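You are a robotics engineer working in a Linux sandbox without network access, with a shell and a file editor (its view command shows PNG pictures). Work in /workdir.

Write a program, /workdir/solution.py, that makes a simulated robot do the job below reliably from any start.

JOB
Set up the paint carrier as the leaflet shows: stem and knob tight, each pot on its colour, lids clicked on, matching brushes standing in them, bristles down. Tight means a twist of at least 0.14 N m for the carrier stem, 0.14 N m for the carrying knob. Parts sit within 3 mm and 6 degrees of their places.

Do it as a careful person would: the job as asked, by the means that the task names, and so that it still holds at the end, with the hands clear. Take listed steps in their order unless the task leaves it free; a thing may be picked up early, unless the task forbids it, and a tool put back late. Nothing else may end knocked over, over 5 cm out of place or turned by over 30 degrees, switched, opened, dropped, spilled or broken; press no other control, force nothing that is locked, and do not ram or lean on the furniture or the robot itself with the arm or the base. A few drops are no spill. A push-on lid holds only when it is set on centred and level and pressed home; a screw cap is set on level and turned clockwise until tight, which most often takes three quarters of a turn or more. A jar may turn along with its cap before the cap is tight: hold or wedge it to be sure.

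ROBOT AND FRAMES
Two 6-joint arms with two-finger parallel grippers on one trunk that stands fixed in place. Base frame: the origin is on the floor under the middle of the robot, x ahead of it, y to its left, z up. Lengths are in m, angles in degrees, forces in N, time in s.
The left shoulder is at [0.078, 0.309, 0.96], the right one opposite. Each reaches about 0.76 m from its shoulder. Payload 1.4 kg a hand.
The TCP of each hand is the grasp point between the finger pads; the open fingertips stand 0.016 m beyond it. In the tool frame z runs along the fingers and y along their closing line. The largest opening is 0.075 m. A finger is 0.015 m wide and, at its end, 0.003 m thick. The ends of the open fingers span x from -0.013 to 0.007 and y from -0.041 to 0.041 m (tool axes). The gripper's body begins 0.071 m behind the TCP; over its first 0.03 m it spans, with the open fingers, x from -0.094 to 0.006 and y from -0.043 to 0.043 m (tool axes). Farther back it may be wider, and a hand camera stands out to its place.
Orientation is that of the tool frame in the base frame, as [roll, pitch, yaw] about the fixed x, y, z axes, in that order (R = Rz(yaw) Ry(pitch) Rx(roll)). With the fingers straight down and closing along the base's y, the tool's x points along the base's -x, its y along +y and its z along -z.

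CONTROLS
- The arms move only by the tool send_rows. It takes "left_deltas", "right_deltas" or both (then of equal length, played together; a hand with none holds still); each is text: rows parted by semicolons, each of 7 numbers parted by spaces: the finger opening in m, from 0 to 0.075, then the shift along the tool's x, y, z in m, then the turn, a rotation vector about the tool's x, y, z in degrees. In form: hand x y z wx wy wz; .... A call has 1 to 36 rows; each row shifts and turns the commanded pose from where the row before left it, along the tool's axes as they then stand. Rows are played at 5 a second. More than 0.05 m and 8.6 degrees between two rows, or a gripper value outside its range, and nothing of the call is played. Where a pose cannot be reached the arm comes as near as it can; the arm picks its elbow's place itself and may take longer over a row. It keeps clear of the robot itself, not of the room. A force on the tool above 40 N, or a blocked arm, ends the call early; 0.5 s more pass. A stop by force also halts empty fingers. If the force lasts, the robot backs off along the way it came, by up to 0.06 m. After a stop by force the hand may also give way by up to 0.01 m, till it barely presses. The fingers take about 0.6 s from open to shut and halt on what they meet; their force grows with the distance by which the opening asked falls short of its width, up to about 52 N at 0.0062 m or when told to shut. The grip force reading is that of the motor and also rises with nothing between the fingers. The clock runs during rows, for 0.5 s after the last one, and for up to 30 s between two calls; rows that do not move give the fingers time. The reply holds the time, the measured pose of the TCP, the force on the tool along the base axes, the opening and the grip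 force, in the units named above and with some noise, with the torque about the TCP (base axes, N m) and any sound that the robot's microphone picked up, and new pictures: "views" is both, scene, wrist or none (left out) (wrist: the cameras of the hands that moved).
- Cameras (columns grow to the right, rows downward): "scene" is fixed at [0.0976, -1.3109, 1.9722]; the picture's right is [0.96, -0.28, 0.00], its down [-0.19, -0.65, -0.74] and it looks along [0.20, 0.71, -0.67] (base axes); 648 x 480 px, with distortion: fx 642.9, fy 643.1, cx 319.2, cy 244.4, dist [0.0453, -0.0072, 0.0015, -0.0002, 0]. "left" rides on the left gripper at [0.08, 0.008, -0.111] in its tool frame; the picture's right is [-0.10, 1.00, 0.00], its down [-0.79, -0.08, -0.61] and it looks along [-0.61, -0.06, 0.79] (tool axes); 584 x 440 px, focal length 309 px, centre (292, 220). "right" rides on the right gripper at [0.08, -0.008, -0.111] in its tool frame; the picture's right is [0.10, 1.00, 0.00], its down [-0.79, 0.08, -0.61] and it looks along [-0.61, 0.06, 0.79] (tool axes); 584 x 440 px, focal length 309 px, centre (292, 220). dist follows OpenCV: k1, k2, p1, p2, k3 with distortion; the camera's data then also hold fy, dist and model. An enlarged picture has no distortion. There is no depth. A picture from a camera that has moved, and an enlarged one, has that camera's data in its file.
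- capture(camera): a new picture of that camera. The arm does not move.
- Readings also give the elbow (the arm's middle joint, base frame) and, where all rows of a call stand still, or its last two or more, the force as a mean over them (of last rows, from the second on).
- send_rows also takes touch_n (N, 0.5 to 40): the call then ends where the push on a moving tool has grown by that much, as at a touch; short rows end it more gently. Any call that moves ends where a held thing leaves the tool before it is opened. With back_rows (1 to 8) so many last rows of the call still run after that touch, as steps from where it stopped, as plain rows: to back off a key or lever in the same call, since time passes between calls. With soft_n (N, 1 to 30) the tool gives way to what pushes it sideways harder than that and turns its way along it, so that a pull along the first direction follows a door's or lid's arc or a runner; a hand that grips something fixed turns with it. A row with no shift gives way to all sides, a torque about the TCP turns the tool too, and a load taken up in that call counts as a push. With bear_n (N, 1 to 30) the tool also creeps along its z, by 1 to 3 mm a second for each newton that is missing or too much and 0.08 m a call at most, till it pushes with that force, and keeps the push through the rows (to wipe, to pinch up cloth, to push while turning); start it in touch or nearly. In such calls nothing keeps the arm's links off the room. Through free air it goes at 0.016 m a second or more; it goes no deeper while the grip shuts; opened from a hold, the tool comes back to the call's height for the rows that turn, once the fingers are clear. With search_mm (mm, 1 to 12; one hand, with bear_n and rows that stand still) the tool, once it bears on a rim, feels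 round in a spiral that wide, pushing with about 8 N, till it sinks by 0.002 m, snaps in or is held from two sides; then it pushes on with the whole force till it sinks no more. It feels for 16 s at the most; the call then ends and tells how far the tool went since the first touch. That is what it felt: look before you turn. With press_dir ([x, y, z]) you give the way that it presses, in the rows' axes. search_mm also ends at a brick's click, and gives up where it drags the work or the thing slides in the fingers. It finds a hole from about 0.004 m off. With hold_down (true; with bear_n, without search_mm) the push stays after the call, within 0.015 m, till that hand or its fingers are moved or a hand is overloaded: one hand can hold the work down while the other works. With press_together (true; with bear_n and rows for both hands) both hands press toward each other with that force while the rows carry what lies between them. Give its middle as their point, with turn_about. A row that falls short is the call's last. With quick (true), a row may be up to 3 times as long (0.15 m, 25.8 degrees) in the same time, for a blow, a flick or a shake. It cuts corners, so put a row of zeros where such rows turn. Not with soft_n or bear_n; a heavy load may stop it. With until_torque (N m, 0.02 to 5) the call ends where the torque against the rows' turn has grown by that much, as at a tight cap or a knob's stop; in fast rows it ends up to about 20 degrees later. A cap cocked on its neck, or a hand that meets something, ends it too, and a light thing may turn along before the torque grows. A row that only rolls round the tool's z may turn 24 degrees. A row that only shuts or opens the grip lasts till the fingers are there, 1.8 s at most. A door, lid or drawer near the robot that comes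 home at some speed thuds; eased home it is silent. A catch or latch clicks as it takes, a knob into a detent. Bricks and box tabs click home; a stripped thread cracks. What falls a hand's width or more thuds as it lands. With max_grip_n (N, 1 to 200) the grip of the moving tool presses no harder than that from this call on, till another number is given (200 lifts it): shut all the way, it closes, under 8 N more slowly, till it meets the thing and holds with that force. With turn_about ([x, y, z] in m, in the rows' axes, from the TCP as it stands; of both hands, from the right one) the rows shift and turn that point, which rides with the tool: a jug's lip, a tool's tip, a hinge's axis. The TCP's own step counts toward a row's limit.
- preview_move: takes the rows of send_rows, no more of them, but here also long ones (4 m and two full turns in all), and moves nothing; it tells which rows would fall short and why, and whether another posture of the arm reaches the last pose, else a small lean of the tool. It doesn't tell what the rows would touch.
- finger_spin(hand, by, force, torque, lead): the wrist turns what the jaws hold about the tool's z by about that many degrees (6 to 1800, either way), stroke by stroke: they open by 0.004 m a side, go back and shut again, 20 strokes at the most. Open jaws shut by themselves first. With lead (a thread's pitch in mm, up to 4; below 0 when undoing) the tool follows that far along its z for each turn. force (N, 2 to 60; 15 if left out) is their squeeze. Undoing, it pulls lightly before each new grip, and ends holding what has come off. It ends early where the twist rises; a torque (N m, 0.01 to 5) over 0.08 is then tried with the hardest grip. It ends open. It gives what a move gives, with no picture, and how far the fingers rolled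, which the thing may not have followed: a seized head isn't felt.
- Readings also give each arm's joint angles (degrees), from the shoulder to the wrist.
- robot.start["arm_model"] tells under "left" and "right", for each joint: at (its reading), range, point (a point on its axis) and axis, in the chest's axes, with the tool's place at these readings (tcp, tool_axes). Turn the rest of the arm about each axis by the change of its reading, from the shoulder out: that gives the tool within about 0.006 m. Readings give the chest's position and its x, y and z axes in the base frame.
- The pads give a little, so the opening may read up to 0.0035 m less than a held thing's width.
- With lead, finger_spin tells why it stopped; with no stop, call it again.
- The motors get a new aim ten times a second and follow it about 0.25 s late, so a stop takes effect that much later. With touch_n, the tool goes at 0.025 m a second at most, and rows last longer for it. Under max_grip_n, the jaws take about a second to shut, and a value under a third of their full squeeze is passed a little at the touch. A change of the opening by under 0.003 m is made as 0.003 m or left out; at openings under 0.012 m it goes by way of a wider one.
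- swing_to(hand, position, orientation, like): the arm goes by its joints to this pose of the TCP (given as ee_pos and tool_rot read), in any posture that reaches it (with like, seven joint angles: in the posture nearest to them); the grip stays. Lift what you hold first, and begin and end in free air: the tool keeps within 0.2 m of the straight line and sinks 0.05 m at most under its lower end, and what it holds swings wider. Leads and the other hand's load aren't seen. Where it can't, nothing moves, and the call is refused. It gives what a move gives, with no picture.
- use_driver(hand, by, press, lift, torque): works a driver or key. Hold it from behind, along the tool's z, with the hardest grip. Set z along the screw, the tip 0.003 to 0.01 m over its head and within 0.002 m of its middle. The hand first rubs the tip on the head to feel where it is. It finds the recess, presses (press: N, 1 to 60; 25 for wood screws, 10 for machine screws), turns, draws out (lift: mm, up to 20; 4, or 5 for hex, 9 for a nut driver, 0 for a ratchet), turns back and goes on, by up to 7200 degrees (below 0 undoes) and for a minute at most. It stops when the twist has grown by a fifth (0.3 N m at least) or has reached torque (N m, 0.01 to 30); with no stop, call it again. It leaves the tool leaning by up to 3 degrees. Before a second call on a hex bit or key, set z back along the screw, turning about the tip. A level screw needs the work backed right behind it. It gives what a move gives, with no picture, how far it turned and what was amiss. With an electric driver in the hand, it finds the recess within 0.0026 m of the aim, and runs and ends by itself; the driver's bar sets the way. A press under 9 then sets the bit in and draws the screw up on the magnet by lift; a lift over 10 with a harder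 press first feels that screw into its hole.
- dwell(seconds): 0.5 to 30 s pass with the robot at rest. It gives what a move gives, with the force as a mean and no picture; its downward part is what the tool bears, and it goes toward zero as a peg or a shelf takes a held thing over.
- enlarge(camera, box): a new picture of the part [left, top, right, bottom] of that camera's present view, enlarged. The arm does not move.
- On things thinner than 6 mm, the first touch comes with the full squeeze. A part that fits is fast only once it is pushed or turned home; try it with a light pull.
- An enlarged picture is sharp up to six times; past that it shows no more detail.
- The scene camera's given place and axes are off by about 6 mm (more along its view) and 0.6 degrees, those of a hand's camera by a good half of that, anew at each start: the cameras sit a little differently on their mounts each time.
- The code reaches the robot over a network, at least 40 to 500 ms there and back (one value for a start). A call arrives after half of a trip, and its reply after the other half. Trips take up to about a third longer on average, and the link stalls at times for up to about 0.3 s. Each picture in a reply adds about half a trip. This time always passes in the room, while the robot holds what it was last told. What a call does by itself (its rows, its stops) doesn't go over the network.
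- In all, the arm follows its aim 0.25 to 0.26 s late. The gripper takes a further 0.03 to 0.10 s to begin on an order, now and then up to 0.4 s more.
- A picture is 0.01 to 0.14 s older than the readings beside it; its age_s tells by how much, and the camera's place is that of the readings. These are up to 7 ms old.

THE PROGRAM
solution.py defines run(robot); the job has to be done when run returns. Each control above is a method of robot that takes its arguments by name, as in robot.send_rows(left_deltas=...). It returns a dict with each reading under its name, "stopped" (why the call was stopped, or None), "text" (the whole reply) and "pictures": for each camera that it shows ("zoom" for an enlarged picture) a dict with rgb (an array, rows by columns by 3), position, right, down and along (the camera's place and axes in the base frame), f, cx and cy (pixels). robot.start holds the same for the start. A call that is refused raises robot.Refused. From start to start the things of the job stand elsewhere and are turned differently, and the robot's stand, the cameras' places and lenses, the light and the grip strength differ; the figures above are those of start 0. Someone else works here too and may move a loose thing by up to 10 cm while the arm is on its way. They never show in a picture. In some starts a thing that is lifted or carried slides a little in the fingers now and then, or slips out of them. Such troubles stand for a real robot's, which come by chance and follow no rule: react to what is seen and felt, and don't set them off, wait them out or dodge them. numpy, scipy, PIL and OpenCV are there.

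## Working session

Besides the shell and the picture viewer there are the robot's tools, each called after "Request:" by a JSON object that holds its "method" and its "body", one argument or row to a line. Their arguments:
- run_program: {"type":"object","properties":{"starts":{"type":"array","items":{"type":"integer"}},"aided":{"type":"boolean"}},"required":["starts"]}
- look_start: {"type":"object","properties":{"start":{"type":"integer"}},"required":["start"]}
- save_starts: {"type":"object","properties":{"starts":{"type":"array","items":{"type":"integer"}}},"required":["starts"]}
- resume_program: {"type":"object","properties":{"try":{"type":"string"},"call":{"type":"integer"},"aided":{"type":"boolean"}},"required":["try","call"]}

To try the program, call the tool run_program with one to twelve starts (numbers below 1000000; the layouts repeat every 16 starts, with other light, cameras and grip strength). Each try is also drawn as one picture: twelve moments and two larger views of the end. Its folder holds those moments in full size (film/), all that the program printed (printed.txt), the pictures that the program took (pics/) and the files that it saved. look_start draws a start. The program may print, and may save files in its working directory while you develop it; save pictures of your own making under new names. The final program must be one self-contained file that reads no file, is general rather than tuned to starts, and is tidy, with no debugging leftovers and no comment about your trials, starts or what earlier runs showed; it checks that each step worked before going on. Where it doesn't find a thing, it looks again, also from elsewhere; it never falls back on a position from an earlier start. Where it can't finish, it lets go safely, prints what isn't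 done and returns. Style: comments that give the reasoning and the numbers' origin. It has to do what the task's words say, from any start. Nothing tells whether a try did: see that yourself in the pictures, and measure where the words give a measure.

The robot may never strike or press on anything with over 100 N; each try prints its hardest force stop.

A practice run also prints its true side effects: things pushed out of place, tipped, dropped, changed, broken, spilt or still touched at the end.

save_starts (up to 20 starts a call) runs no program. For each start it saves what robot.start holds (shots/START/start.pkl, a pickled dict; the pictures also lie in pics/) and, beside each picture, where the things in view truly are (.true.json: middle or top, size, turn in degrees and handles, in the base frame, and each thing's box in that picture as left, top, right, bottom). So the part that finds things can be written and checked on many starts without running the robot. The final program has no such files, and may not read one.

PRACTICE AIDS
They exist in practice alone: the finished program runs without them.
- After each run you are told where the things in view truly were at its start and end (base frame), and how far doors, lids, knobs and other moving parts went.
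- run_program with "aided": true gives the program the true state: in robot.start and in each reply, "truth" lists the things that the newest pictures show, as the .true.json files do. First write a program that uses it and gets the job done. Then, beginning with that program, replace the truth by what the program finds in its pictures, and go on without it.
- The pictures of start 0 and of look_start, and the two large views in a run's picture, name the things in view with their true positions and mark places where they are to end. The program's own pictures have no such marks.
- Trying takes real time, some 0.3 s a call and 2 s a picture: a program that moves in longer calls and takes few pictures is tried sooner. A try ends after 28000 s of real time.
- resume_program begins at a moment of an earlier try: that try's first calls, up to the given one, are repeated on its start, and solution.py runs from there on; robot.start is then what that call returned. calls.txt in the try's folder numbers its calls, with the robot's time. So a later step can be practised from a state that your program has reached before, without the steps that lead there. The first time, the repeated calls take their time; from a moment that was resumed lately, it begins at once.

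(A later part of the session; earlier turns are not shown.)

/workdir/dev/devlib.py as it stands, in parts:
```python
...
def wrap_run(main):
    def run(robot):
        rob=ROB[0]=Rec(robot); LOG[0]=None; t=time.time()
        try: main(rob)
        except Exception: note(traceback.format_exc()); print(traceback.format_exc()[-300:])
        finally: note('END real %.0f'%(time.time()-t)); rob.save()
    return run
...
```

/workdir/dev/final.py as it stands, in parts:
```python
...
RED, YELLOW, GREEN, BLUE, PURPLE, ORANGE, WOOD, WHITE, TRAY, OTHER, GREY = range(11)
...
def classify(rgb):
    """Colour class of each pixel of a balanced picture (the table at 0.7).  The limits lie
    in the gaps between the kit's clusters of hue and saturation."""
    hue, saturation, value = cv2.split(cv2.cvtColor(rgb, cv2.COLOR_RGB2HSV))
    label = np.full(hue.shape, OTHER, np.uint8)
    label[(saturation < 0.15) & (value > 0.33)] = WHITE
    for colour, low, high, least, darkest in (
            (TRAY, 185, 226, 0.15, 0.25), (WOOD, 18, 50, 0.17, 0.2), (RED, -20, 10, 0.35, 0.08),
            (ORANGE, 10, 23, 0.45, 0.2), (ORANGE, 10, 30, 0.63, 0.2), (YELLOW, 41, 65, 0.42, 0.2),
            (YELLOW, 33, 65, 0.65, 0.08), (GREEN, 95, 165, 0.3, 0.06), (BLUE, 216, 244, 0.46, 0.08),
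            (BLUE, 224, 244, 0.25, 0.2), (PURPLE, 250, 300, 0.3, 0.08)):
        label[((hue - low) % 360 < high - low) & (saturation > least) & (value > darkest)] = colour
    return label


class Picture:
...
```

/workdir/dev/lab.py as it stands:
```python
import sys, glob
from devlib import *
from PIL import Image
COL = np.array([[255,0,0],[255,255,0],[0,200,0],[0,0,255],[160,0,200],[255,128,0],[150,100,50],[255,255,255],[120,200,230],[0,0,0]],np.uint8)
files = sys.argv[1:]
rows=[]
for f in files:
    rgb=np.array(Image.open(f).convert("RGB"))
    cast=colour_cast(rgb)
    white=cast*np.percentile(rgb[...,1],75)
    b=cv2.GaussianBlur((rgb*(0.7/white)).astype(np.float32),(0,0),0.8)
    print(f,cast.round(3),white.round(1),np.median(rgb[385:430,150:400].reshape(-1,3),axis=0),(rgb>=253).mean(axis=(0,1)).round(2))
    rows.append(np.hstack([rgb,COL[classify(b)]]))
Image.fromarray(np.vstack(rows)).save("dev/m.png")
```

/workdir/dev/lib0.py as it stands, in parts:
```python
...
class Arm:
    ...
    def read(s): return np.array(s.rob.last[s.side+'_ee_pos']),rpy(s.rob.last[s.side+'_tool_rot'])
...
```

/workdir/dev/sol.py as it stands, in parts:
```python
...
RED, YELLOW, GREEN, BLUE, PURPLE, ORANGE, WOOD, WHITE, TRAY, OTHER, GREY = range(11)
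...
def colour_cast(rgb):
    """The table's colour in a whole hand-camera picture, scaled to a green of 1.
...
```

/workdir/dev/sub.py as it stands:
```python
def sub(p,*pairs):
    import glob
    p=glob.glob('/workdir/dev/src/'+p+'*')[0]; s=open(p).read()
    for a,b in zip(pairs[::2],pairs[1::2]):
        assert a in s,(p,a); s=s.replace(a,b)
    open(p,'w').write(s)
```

```bash
cd /workdir; cat dev/sub.py; cat dev/build.sh; sed -n 150,354p dev/src/30_world.py
```

```text
def sub(p,*pairs):
    import glob
    p=glob.glob('/workdir/dev/src/'+p+'*')[0]; s=open(p).read()
    for a,b in zip(pairs[::2],pairs[1::2]):
        assert a in s,(p,a); s=s.replace(a,b)
    open(p,'w').write(s)
cd /workdir; cat dev/src/[0-9]*.py > dev/sol.py; grep -v "^ *trace(\|^def trace" dev/sol.py > dev/final.py; python3 -m py_compile dev/final.py
        if surprise @ expected @ surprise > 12 + 3 * len(surprise):
            return False
        gain = self.spread @ link.T @ expected
        change = gain @ surprise
        self.spread -= gain @ link @ self.spread
        self.spread = (self.spread + self.spread.T) / 2
        for side in SIDES:
            self.errors[side] += change[self.slot[side]]
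        for part in self.parts:
            if part.state == "loose":
                part.pose = nudge(part.pose, change[self.slot[part]])
        return True

    # ---- pictures --------------------------------------------------------------------

    def outline(self, arm, members):
        """The outline of these parts, with all that may stand between them and this camera."""
        camera, own = arm.camera(), [part for part, _ in members]
        adrift = self.fitted() if self.base.misses else []
        in_the_way = self.solids(own + adrift, camera) + [other.body(camera) for other in self.arms if other is not arm]
        if arm.holding is not None:
            in_the_way += arm.holding.solids(arm.holding.pose)
        orderly = own[0] in self.sought or own[0].state == "fitted"
        return (Outline if orderly else StrayOutline)(members, in_the_way)

    def observe(self, arm, pictures):
        """Take in the pictures from one camera pose.  Gives the parts that they confirm."""
        self.begin_picture(arm)
        eye = place_of(arm.camera())
        loose = sorted((part for part in self.parts if part.state == "loose"),
                       key=lambda part: length(place_of(part.pose) - eye) - part.radius)
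        seen = [part for part in loose if self.track(arm, pictures, part)]
        seen += [arm.holding] if arm.holding is not None and self.check_load(arm, pictures) else []
        return seen + [part for part in self.parts if part in self.sought and part not in seen
                       and (part.state == "lost" or part.state == "loose" and part.misses)
                       and self.discover(arm, pictures[0], part)]

    def check_load(self, arm, pictures):
        """Measure how the held part lies in the fingers.  Between two flat pads it can slide
        along them and swivel about the closing line, and hardly move otherwise.  It counts as
        having slid only if its outline fits clearly better elsewhere."""
        part, tool = arm.holding, inverse(arm.mount())
        outline = Outline([(part, np.eye(4))], self.solids(frame=arm.camera()), held=True)

        def spread_for(slide):
            spread = np.diag(np.square([0.7 * DEG, slide * DEG / MM, 0.7 * DEG, slide, min(slide, 1.5 * MM), slide]))
            to_foot = lever(place_of(part.pose) - place_of(tool))
            return to_foot @ into_axes(arm.mount(), spread) @ to_foot.T

        spread = spread_for(arm.load_doubt)
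        match = outline.refine(pictures, part.pose, part.pose, spread, (2 + 2 * arm.load_doubt / MM, 2.5, 2.0))
        fits = match is not None and match.support > 0.6
        if fits and part.kind == "brush" and any(solid.hides(np.zeros(3), place_of(part.pose)[None])[0]
                                                 for solid in outline.in_the_way):
            return True     # with its tip in the pot, it shows that it is there, but not how it leans
        to_beat = max(match.support + 0.1, 0.8) if fits and tip_shows(pictures[-1], part, match.pose) else 0.65
        starts = list(tool @ turn("y", np.array([0, 10, -10, 20, -20, 30, -30]) * DEG) @ arm.mount() @ part.pose)
        if to_beat < 0.8:
            starts += [start @ shift(slide * MM * UP) for slide in (-9, 9, -18) for start in starts]
        for start in starts if to_beat < 0.9 else ():
            rival = outline.fit(pictures, start, spread_for(5 * MM))
            if rival and rival.support > to_beat and tip_shows(pictures[-1], part, rival.pose):
                match, spread, to_beat = rival, spread_for(8 * MM), rival.support + 0.03
        if match is None or match.support < 0.5:
            return False
        gain = spread @ inverse(spread + match.shared_errors(part, arm.focal))
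        change = gain @ difference(match.pose, part.pose)
        trace("load", "%.2f" % match.support, *((change / np.repeat([DEG, MM], 3),) if length(change[3:]) > MM else ()))
        part.pose, arm.load_doubt = nudge(part.pose, change), 0.3 * MM
        return True

    def track(self, arm, pictures, part):
        """Measure a loose part where it is expected; count a miss if it is not there."""
        camera = arm.camera()
        guess = inverse(camera) @ part.pose
        outline = self.outline(arm, self.members(part))
        points, _, _, shown = outline.points(pictures[0], guess)
        least_points, least_share = (50, 0.05) if part is self.base else (16, 0.45 if part in self.sought else 0.25)
        distance = length(place_of(guess)) - part.radius
        if len(points) < least_points or shown < least_share or distance > SIGHT:
            return False
        link = self.sensitivity(arm, part)
        spread = 2 * link @ self.spread @ link.T + level_spread(1.5 * MM, 1.5 * MM, 1.5 * DEG, 1.5 * DEG)
        # Only the base shows its yaw, and a fit catches a yaw that is off by a few degrees at most.
        steps = int(2 * np.sqrt(np.diag(self.spread)[self.slot[part]][2]) / (5 * DEG)) * (part is self.base)
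        match = best_of(outline.fit(pictures, guess @ turn("z", 5 * DEG * step), spread, rough=not arm.calibrated)
                        for step in range(-steps, steps + 1))
        fits = match is not None and match.support > 0.55 and (
            part is not self.base or self.paint_votes(outline, pictures[0], match.pose).sum() > -4)
        seen = fits and self.absorb(arm, part, match)
        if fits and not seen and distance < CLOSE_SIGHT:
            self.loosen(part, 0.01, 10 * DEG)
            seen = self.absorb(arm, part, match)
        part.misses = 0 if seen else part.misses + 1
        return seen

    def discover(self, arm, picture, part):
        """Search the whole picture for a part."""
        camera = arm.camera()
        outline = self.outline(arm, self.members(part))
        blind = np.sqrt(np.diag(self.spread)[self.slot[arm.side]][FOOT][-1])
        spread = into_axes(camera, level_spread(0.004 + 0.15 * part.radius, 0.002 + blind, 6 * DEG,
                                                1.5 * DEG + 2 * blind))
        # Till its arm is calibrated, a camera may be some centimetres higher or lower than it seems.
        cameras = raised(camera, [0.0] if arm.calibrated else [-0.04, -0.02, 0.0, 0.02, 0.04])
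        slid = sorted((outline.slide(picture, inverse(eye) @ pose, spread)
                       for eye in cameras for pose in self.guesses(eye, picture, part)), key=lambda item: -item[0])
        poses = [pose for agreement, pose in slid[:3] if agreement > 0.25]
        if part is self.base:
            poses = [max(pose @ turn("z", np.arange(0, 360, 72) * DEG),
                         key=lambda turned: self.paint_votes(outline, picture, turned).sum()) for pose in poses]
        matches = [outline.fit([picture], pose, spread, rough=not arm.calibrated) for pose in poses]
        match = best_of(match for match in matches if match and self.convincing(outline, picture, part, match)
                        and self.vacant(part, camera @ match.pose))
        if match is None:
            return False
        before = part.state, part.pose, part.misses, self.spread.copy()
        self.put(part, resting(part, camera @ match.pose),
                 level_spread(0.03, 0.0 if part is self.base else 0.003, 20 * DEG))
        if self.absorb(arm, part, match):
            return True
        part.state, part.pose, part.misses, self.spread = before
        return False

    def paint_votes(self, outline, picture, pose):
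        """Only their paints tell the wells apart.  For each, with the base at this pose: how many of
        24 points on its pot, or else on its spot, show the right paint, less those that show another."""
        painted = {part: part.solids(pose @ part.pose)[0] for part in self.fitted() if part.colour in PAINTS}
        votes = []
        for pot in self.pots:
            ring = (POT_MOUTH[0], BASE_TOP + 0.005) if pot in painted else (0.7 * WELL_SPOT[0], WELL_FLOOR)
            points = apply(pose @ shift(well_centre(pot.colour)), circle(*ring, 24))
            points = points[picture.at(picture.free, picture.project(points)) > 0]
            for solid in outline.in_the_way + [painted[part] for part in painted if part is not pot]:
                points = points[~solid.hides(np.zeros(3), points)]
            label = picture.at(picture.label, picture.project(points))
            votes.append(2 * np.sum(label == pot.colour) - np.isin(label, PAINTS).sum())
        return np.array(votes)

    def convincing(self, outline, picture, part, match):
        points, _, _, shown = outline.points(picture, match.pose)
        if part.kind == "base":
            votes = self.paint_votes(outline, picture, match.pose)
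            return match.support > 0.65 and shown > 0.15 and np.sum(votes >= 3) - np.sum(votes <= -3) >= 2
        return match.support > 0.72 and shown > 0.65 and len(points) >= 16 and tip_shows(picture, part, match.pose)

    def others(self, part, without=()):
        """The solids that a sighting of this part must not be explained by."""
        return self.fixtures + self.solids([other for other in self.parts if other.state == "lost"]
                                           + [member for member, _ in self.members(part)] + list(without))

    def vacant(self, part, pose):
        middle = part.middle(pose)[None]
        return all(solid.distance(middle)[0] > min(part.radius, part.height / 2) / 2 for solid in self.others(part))

    def guesses(self, camera, picture, part):
        """Resting poses that could explain the patches of the part's colour.  Pots and lids
        hide most of the base, so its knob serves as a mark for it, too."""
        known, eye = self.others(part), place_of(camera)
        # A miss or two from afar is likelier to be a poor view than a part that has moved.
        sight = SIGHT if part.state == "lost" or part.misses > 2 else CLOSE_SIGHT
        heights = {part: {"base": BASE_TOP, "brush": 0.014}.get(part.kind, part.height / 2 + 0.003)}
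        if part is self.base and self.knob.fast:
            heights[self.knob] = self.knob.middle(self.knob.seat())[2]
        for mark, pixels in [(mark, pixels) for mark in heights for pixels in patches(picture, mark)]:
            middle, rays = heights[mark], picture.rays(pixels) @ camera[:3, :3].T
            if rays[:, 2].max() > -0.1:
                continue
            points = eye + rays * ((middle - eye[2]) / rays[:, 2:])
            centre = np.median(points, axis=0)
            area = len(pixels) * (apply(inverse(camera), centre[None])[0, 2] / picture.f) ** 2
            if not (0.3 < area / (2 * mark.radius * max(mark.height, mark.radius)) < 5
                    and centre[0] > 0.1 and length(centre - eye) - part.radius < sight):
                continue
            if part is not self.base and any(solid.hides(eye, centre[None])[0] for solid in known):
                continue
            if part is self.base:
                yield from shift(centre - middle * UP) @ turn("z", np.arange(0, 360, 12) * DEG)
            elif part.kind == "brush":
                along = heading(np.linalg.svd(points - centre, full_matrices=False)[2][0])
                for yaw in (along, along + np.pi):
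                    yield shift(centre) @ turn("z", yaw) @ turn("y", np.pi / 2) @ shift(-0.085 * UP)
            else:
                yield shift(centre - part.height / 2 * UP)


def patches(picture, part):
    """Pixels of each connected patch that could be this part."""
    mask = ((picture.label == part.colour) & (picture.free > 0)).astype(np.uint8)
    mask = cv2.morphologyEx(mask, cv2.MORPH_OPEN, np.ones((3, 3), np.uint8))
    count, index, stats, _ = cv2.connectedComponentsWithStats(mask, connectivity=4)
    for i in range(1, count):
        if stats[i, cv2.CC_STAT_AREA] > 80:
            yield np.argwhere(index == i)[:, ::-1]


def resting(part, pose):
    """The nearest pose in which the part rests on the table or on a tray."""
    if part.kind == "brush":
        pose = aligned(pose, unit(pose[:3, 2] * [1, 1, 0]))
        pose[2, 3] = 0.016
    else:
        pose = aligned(pose, UP)
        pose[2, 3] = 0.0 if part.kind == "base" else 0.003
    return pose
```

Request:
{"method": "save_starts", "body": {
  "starts": [1000,1001,1002,1003,1004,1005,1006,1007,1008,1009,1010,1011,1012,1013,1014,1015,1016,1017,1018,1019]
}}

```text
shots/1000: start.pkl, pics/000_scene.true.json, pics/000_right.true.json, pics/000_left.true.json
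shots/1001: start.pkl, pics/000_scene.true.json, pics/000_right.true.json, pics/000_left.true.json
shots/1002: start.pkl, pics/000_scene.true.json, pics/000_right.true.json, pics/000_left.true.json
shots/1003: start.pkl, pics/000_scene.true.json, pics/000_right.true.json, pics/000_left.true.json
shots/1004: start.pkl, pics/000_scene.true.json, pics/000_right.true.json, pics/000_left.true.json
shots/1005: start.pkl, pics/000_scene.true.json, pics/000_right.true.json, pics/000_left.true.json
shots/1006: start.pkl, pics/000_scene.true.json, pics/000_right.true.json, pics/000_left.true.json
shots/1007: start.pkl, pics/000_scene.true.json, pics/000_right.true.json, pics/000_left.true.json
shots/1008: start.pkl, pics/000_scene.true.json, pics/000_right.true.json, pics/000_left.true.json
shots/1009: start.pkl, pics/000_scene.true.json, pics/000_right.true.json, pics/000_left.true.json
shots/1010: start.pkl, pics/000_scene.true.json, pics/000_right.true.json, pics/000_left.true.json
shots/1011: start.pkl, pics/000_scene.true.json, pics/000_right.true.json, pics/000_left.true.json
shots/1012: start.pkl, pics/000_scene.true.json, pics/000_right.true.json, pics/000_left.true.json
shots/1013: start.pkl, pics/000_scene.true.json, pics/000_right.true.json, pics/000_left.true.json
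shots/1014: start.pkl, pics/000_scene.true.json, pics/000_right.true.json, pics/000_left.true.json
shots/1015: start.pkl, pics/000_scene.true.json, pics/000_right.true.json, pics/000_left.true.json
shots/1016: start.pkl, pics/000_scene.true.json, pics/000_right.true.json, pics/000_left.true.json
shots/1017: start.pkl, pics/000_scene.true.json, pics/000_right.true.json, pics/000_left.true.json
shots/1018: start.pkl, pics/000_scene.true.json, pics/000_right.true.json, pics/000_left.true.json
shots/1019: start.pkl, pics/000_scene.true.json, pics/000_right.true.json, pics/000_left.true.json
```

```bash
cd /workdir; cat > /tmp/g.py <<'EOF'
import glob,numpy as np,cv2
rows=[]
for s in range(1000,1020):
    for c in('left','right'):
        i=cv2.imread(f'shots/{s}/pics/000_{c}.png')[...,::-1]
        rows.append((np.percentile(i[...,1],75),np.median(i[385:430,150:400,1]),(i[...,0]>=253).mean(),s,c))
for r in sorted(rows)[:3]+sorted(rows)[-5:]: print('%.0f %.0f %.3f %s %s'%r)
for d,c in (('053_start279','right'),('047_start254','left'),('051_start262','right')):
    i=cv2.imread(f'runs/{d}/pics/000_{c}.png')[...,::-1]; print(d,np.percentile(i[...,1],75),np.median(i[385:430,150:400,1]),(i[...,0]>=253).mean())
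EOF
python /tmp/g.py; ls runs/053_start279/pics/*right.png | wc -l; ls runs/047_start254/pics/*left.png | wc -l;  ls runs/047_start254/pics/ | tail -3; ls runs/050_start251/p | wc -l; cat dev/regress.py | head -30; cat dev/full.py
```

```text
145 48 0.000 1007 left
148 46 0.000 1002 left
150 63 0.000 1019 left
188 61 0.002 1006 right
192 73 0.000 1004 right
195 77 0.018 1013 left
196 70 0.002 1016 right
198 59 0.000 1009 right
053_start279 240.0 96.0 0.2457697696139477
047_start254 249.0 70.0 0.25070049813200496
051_start262 138.0 50.0 0.0
328
51
917_right.png
918_zoom.json
918_zoom.png
59
# old against new observe() on logged pictures
import sys,importlib.util; sys.path.insert(0,'/workdir/dev')
from devlib import *
from relook import *
sp=importlib.util.spec_from_file_location('old','/tmp/sol_old.py'); old=importlib.util.module_from_spec(sp); sp.loader.exec_module(old)
sol.trace=lambda *a:0
rng=np.random.default_rng(1); new=Outline.slide; tot=[0,0]
for run in sorted(glob.glob('/workdir/runs/02[57]_*')):
    fs=sorted(glob.glob(run+'/w/*.pkl'))
    for f in rng.choice(fs,min(len(fs),int(sys.argv[1])),replace=False):
        n=int(f[-8:-4]); R=[]
        for sl in (old.Outline.slide,new):
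            Outline.slide=sl; W,a,pics=setup(run,n); seen=W.observe(a,pics); R.append({W.parts.index(p):p.pose for p in seen})
        tot=[t+len(r) for t,r in zip(tot,R)]
        d={str(W.parts[i]):round(length(W.parts[i].middle(R[0][i])-W.parts[i].middle(R[1][i]))/MM,1) for i in R[0] if i in R[1]}; d={k:v for k,v in d.items() if v>.8}
        if set(R[0])-set(R[1]) or d: print(run[-8:],n,'lost',[str(W.parts[i]) for i in set(R[0])-set(R[1])],d,flush=True)
print(tot)
import sys; sys.path.insert(0,'/workdir/dev')
from devlib import *
run=wrap_run(sol.run)
```

```bash
cd /workdir; python - <<'EOF'
import sys; sys.path.insert(0,'dev')
from sub import sub
sub('20','''def classify(rgb):
''','''def balanced(rgb, white):
    """The picture smoothed, with the table at a grey of 0.7.  A bright camera clips the red of lit
    wood, which then seems greenish; clipped pixels get back at least the red that makes a hue of
    44 degrees, which both wood and yellow paint may have."""
    red, green, blue = cv2.split((rgb * (0.7 / white)).astype(np.float32))
    red = np.where(rgb[..., 0] > 245, np.maximum(red, blue + (green - blue) * 60 / 44), red)
    return cv2.GaussianBlur(cv2.merge([red, green, blue]), (0, 0), 0.8)


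def classify(rgb):
''','''cv2.GaussianBlur((shot["rgb"] * (0.7 / white)).astype(np.float32), (0, 0), 0.8)''','''balanced(shot["rgb"], white)''')
EOF
sh dev/build.sh; sed -i 's/b=cv2.GaussianBlur.*/b=balanced(rgb,white)/' dev/lab.py
cat > /tmp/h.py <<'EOF'
import sys; sys.path.insert(0,'dev')
from devlib import *
for d,c in (('053_start279','right'),('047_start254','left'),('047_start248','right')):
    fs=sorted(glob.glob(f'runs/{d}/pics/*_{c}.png')); rows=[]
    ims=[cv2.imread(f)[...,::-1].copy() for f in fs]
    cast=np.median([colour_cast(i) for i in ims[:12]],axis=0)
    for f,rgb in zip(fs,ims):
        b=balanced(rgb,cast*np.percentile(rgb[...,1],75)); l=classify(b)
        rows.append((int((l==ORANGE).sum()),int(((l==OTHER)&(b.max(2)>.5)).sum()),f.split('/')[-1][:3]))
    print(d,cast,sorted(rows)[-4:],sorted(rows,key=lambda r:r[1])[-4:])
EOF
python /tmp/h.py
```

```text
053_start279 [1.04 1.   0.94] [(2120, 620, '318'), (2458, 6968, '108'), (2572, 749, '607'), (3170, 1341, '638')] [(716, 5642, '184'), (2458, 6968, '108'), (1477, 8031, '601'), (1861, 8723, '632')]
047_start254 [1.01 1.   0.98] [(1897, 762, '414'), (2167, 2890, '382'), (2181, 2032, '658'), (2626, 2650, '514')] [(1146, 2862, '524'), (2167, 2890, '382'), (1197, 3072, '535'), (1207, 4372, '034')]
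047_start248 [0.99 1.   0.98] [(17978, 561, '640'), (19208, 921, '536'), (20055, 979, '553'), (20353, 1068, '545')] [(1358, 2415, '004'), (7719, 2439, '779'), (846, 2552, '022'), (2312, 2979, '962')]
```

```bash
cd /workdir; python dev/lab.py runs/053_start279/pics/108_right.png runs/053_start279/pics/632_right.png runs/053_start279/pics/638_right.png
```

```text
runs/053_start279/pics/108_right.png [1.08 1.   0.91] [230.  213.  192.8] [68. 64. 61.] [0.1  0.05 0.02]
runs/053_start279/pics/632_right.png [1.08 1.   0.9 ] [236.7 219.  197.1] [72. 69. 66.] [0.15 0.1  0.03]
runs/053_start279/pics/638_right.png [1.05 1.   0.95] [256.4 245.  232.6] [77. 74. 71.] [0.3  0.17 0.1 ]
```

View /workdir/dev/m.png

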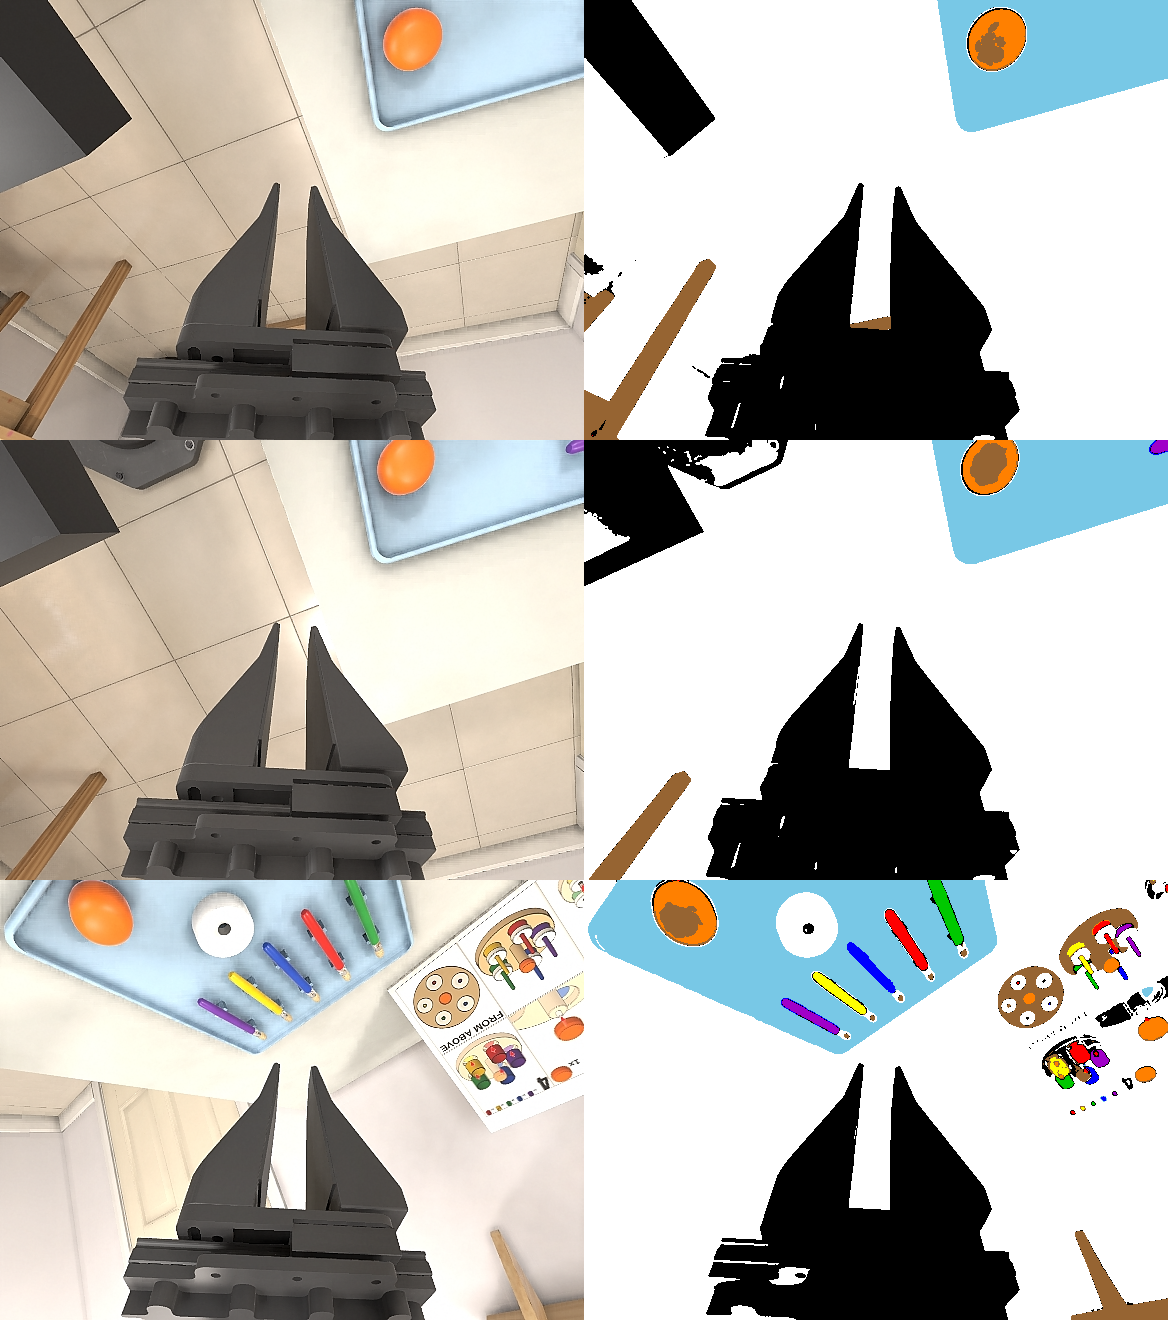

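```bash
cd /workdir; cat > /tmp/h.py <<'EOF'
import sys; sys.path.insert(0,'dev')
from devlib import *
H=np.zeros((2,100,120))
for d,c in (('053_start279','right'),('047_start254','left'),('047_start248','right'),('045_start219','right'),('043_start205','left'),('047_start251','right')):
    fs=sorted(glob.glob(f'runs/{d}/pics/*_{c}.png'))[:120]
    ims=[cv2.imread(f)[...,::-1].copy() for f in fs]
    cast=np.median([colour_cast(i) for i in ims[:12]],axis=0)
    for f,rgb in zip(fs,ims):
        w=cast*np.percentile(rgb[...,1],75)
        b=cv2.GaussianBlur((rgb*(0.7/w)).astype(np.float32),(0,0),0.8); h,s,v=cv2.split(cv2.cvtColor(b,cv2.COLOR_RGB2HSV))
        gr=np.hypot(cv2.Sobel(s,-1,1,0),cv2.Sobel(s,-1,0,1)); h=(h+20)%360
        for k,m in enumerate(((rgb[...,0]>245),(rgb[...,0]<=245)&(v>.2))):
            m=m&(gr<.2); H[k]+=np.histogram2d(s[m],h[m],[100,120],[[0,1],[0,120]])[0]
out=[]
for Hk in H:
    im=cv2.applyColorMap(np.clip(np.log1p(Hk)*26,0,255).astype(np.uint8),cv2.COLORMAP_JET); im=cv2.resize(im,None,fx=5,fy=5,interpolation=0)
    for h in range(0,120,10): cv2.line(im,(h*5,0),(h*5,500),(255,255,255),1); cv2.putText(im,str(h-20),(h*5+2,495),0,.4,(255,255,255))
    for s in range(0,100,10): cv2.line(im,(0,s*5),(600,s*5),(255,255,255),1); cv2.putText(im,str(s),(575,s*5+12),0,.4,(255,255,255))
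    out.append(im)
cv2.imwrite('dev/m.png',np.hstack(out))
EOF
python /tmp/h.py
```

```text
(no output)
```

View /workdir/dev/m.png

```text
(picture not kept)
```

```bash
cd /workdir; python - <<'EOF'
import sys,re; sys.path.insert(0,'dev')
from sub import sub
p='dev/src/20_vision.py'; s=open(p).read()
a=s.index('def balanced('); b=s.index('def classify(')
open(p,'w').write(s[:a]+s[b:])
sub('20','''def classify(rgb):
    """Colour class of each pixel of a balanced picture (the table at 0.7).  The limits lie
    in the gaps between the kit's clusters of hue and saturation."""
''','''def classify(rgb, clipped):
    """Colour class of each pixel of a balanced picture (the table at 0.7).  The limits lie
    in the gaps between the kit's clusters of hue and saturation.  Where a bright camera has
    clipped the red, lit wood and the orange knob seem yellower than they are."""
''','''& (value > darkest)] = colour
''','''& (value > darkest)] = colour
    label[clipped & (label == OTHER) & (hue > 25) & (hue < 80)] = WOOD
    label[clipped & (saturation > 0.45) & (hue > 10) & (hue < 41)] = ORANGE
''','''        self.rgb = balanced(shot["rgb"], white)
        self.label = classify(self.rgb)
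''','''        smooth = cv2.GaussianBlur(shot["rgb"].astype(np.float32), (0, 0), 0.8)
        self.rgb = smooth * np.float32(0.7 / white)
        self.label = classify(self.rgb, smooth[..., 0] > 240)
''')
EOF
sh dev/build.sh; diff dev/final.py dev/good_053.py; sed -i 's/b=balanced(rgb,white)/sm=cv2.GaussianBlur(rgb.astype(np.float32),(0,0),.8); b=sm*np.float32(.7\/white)/; s/classify(b)/classify(b,sm[...,0]>240)/' dev/lab.py;  python dev/lab.py runs/053_start279/pics/004_right.png runs/053_start279/pics/638_right.png; sed -n 60,140p dev/devlib.py
```

```text
414c414
< def classify(rgb, clipped):
---
> def classify(rgb):
416,417c416
<     in the gaps between the kit's clusters of hue and saturation.  Where a bright camera has
<     clipped the red, lit wood and the orange knob seem yellower than they are."""
---
>     in the gaps between the kit's clusters of hue and saturation."""
427,428d425
<     label[clipped & (label == OTHER) & (hue > 25) & (hue < 80)] = WOOD
<     label[clipped & (saturation > 0.45) & (hue > 10) & (hue < 41)] = ORANGE
438,440c435,436
<         smooth = cv2.GaussianBlur(shot["rgb"].astype(np.float32), (0, 0), 0.8)
<         self.rgb = smooth * np.float32(0.7 / white)
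<         self.label = classify(self.rgb, smooth[..., 0] > 240)
---
>         self.rgb = cv2.GaussianBlur((shot["rgb"] * (0.7 / white)).astype(np.float32), (0, 0), 0.8)
>         self.label = classify(self.rgb)
runs/053_start279/pics/004_right.png [1.05 1.   0.92] [261.8 249.  229.8] [84. 81. 79.] [0.36 0.22 0.12]
runs/053_start279/pics/638_right.png [1.05 1.   0.95] [256.4 245.  232.6] [77. 74. 71.] [0.3  0.17 0.1 ]
def send(self,path,options):
    try: return _send(self,path,options)
    finally:
        r=ROB[0].log[-1][2]
        if extra(r): note('   !',extra(r))
Arm.send=send
def wrap_run(main):
    def run(robot):
        rob=ROB[0]=Rec(robot); LOG[0]=None; t=time.time()
        try: main(rob)
        except Exception: note(traceback.format_exc()); print(traceback.format_exc()[-300:])
        finally: note('END real %.0f'%(time.time()-t)); rob.save()
    return run
sol.trace=note
def revive(robot,path):
    W=load('/workdir/runs/'+path)
    for a in W.arms: a.robot=robot
    if 'left_ee_pos' not in robot.start: robot.dwell(seconds=.5)
    for a in W.arms: a.take_readings(robot.last)
    return W
def tr(*names):
    for l in ROB[0].log[::-1][:2]:
        T=[(t['name'][-8:],t['centre'],t['yaw'],t['tilt']) for t in l[2].get('truth',[]) if any(n in t['name'] for n in names) and (t['centre'][2]>.773 or 'base' in t['name'])]
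        if T: return T
_adv=sol.advance
def advance(W):
    dump(W,'s/%04d.pkl'%(len(ROB[0].log)-1)); return _adv(W)
sol.advance=advance
# ---- emulated slip-outs: the fingers open for a moment in the middle of a carry
DROPS={}
_follow=Arm.follow
def follow(self,path,pace,rest=0,**o):
    p=self.holding
    if p is not None and DROPS.get(p.kind) and (pace is BRISK or DROPS[p.kind][0]=='lift'):
        fr=DROPS[p.kind].pop(0)
        if fr=='lift': fr=1.0
        if fr is not None:
            d=np.r_[0,np.cumsum(length(np.diff(place_of(forward(self.sign,path)),axis=0)))]; k=max(2,np.searchsorted(d,fr*d[-1]))
            _follow(self,path[:k],pace); note('DROP',str(p),place_of(self.load_pose()))
            self.grip=self.opening+0.006; _follow(self,path[k-1:k+2],pace,1); self.set_fingers(0)
            raise Stopped('the held thing left the tool (emulated)')
    return _follow(self,path,pace,rest,**o)
Arm.follow=follow

_attempt=sol.attempt
def attempt(action,argument):
    ok=_attempt(action,argument)
    if not ok and open('notes.txt').read().count('nowhere')>2: raise RuntimeError('dev: three failed searches')
    return ok
sol.attempt=attempt
def resume(states,gain=1):
    """run() that revives whichever of these states fits the arms' poses, and works till so many more parts are fitted"""
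    def main(robot):
        robot.dwell(seconds=.5)
        far=lambda s: sum(length(place_of(forward(a.sign,a.read))-robot.last[a.side+'_ee_pos']) for a in load('/workdir/runs/'+s).arms)
        S=['%s_start%s/s/%04d.pkl'%(a,b,int(c)) for a,b,c in (s.split(':') for s in states.split())]
        W=revive(robot,min(S,key=far)); n=len(W.fitted()); DROPS.clear()
        def adv(W):
            if len(W.fitted())>=n+gain: W.inspected=True
            else: advance(W)
        sol.advance=adv
        try: work(W)
        finally: sol.advance=advance
    return wrap_run(main)
_load=load
def load(name):
    W=_load(name); W.ground.heights[W.ground.heights>.008]=TRAY_RIM; return W
```

View /workdir/dev/m.png

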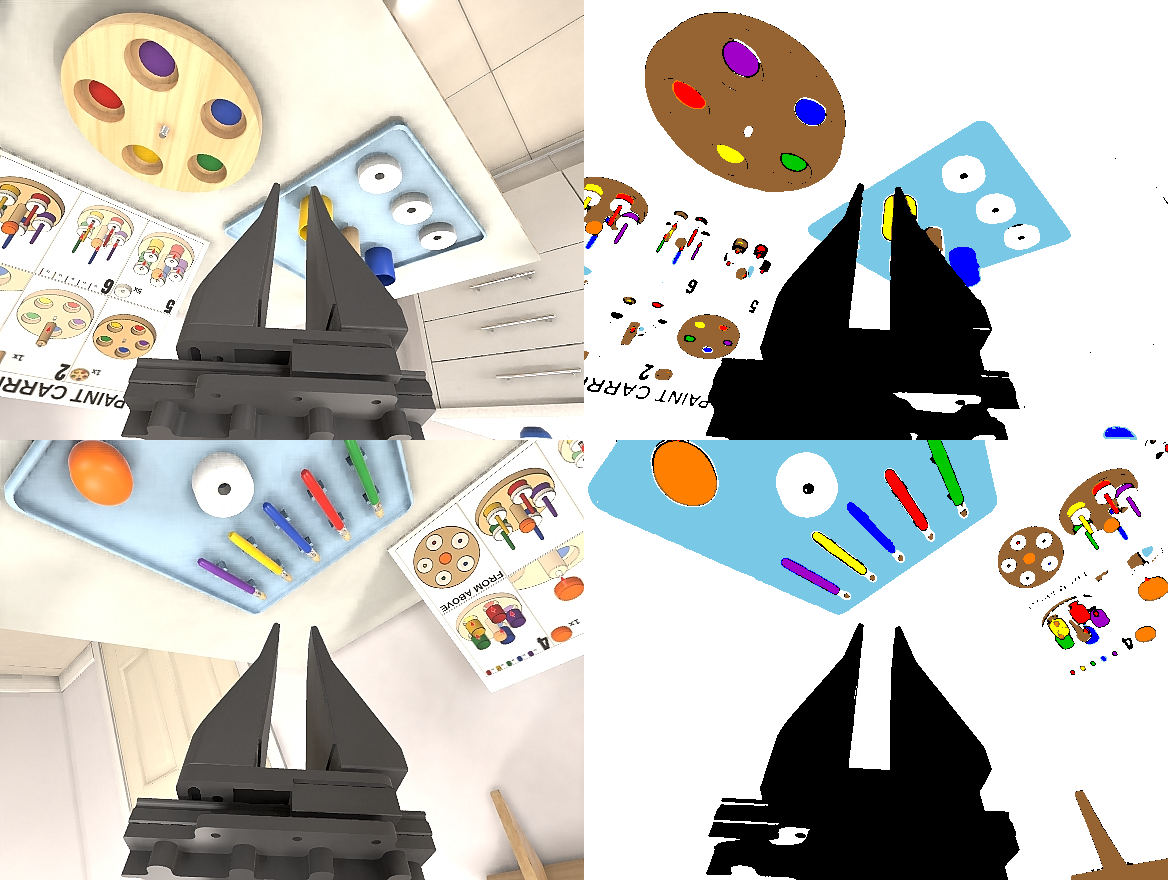

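```bash
cd /workdir; cat > dev/bright.py <<'EOF'
import sys; sys.path.insert(0,'/workdir/dev')
from devlib import *
class Bright:
    def __init__(s,r):
        s.r=r; s.start=r.start; s.Refused=r.Refused
        p={c:np.percentile(r.start['pictures'][c]['rgb'][...,1],75) for c in('left','right')}
        s.on=max(p.values())<232; s.gain={}
    def __getattr__(s,n):
        def f(**k):
            r=getattr(s.r,n)(**k)
            for p in (r.get('pictures') or {}).values() if s.on else ():
                g=s.gain.setdefault(k['camera'],250/np.percentile(p['rgb'][...,1],75))
                p['rgb']=np.clip(p['rgb']*g,0,255).astype(np.uint8)
            return r
        return f
inner=wrap_run(sol.run)
def run(robot):
    b=Bright(robot); inner(b); print(b.gain)
EOF
cp dev/bright.py solution.py; df -h /workdir | tail -1
```

```text
/dev/vda        252G   33G   49G  40% /
```

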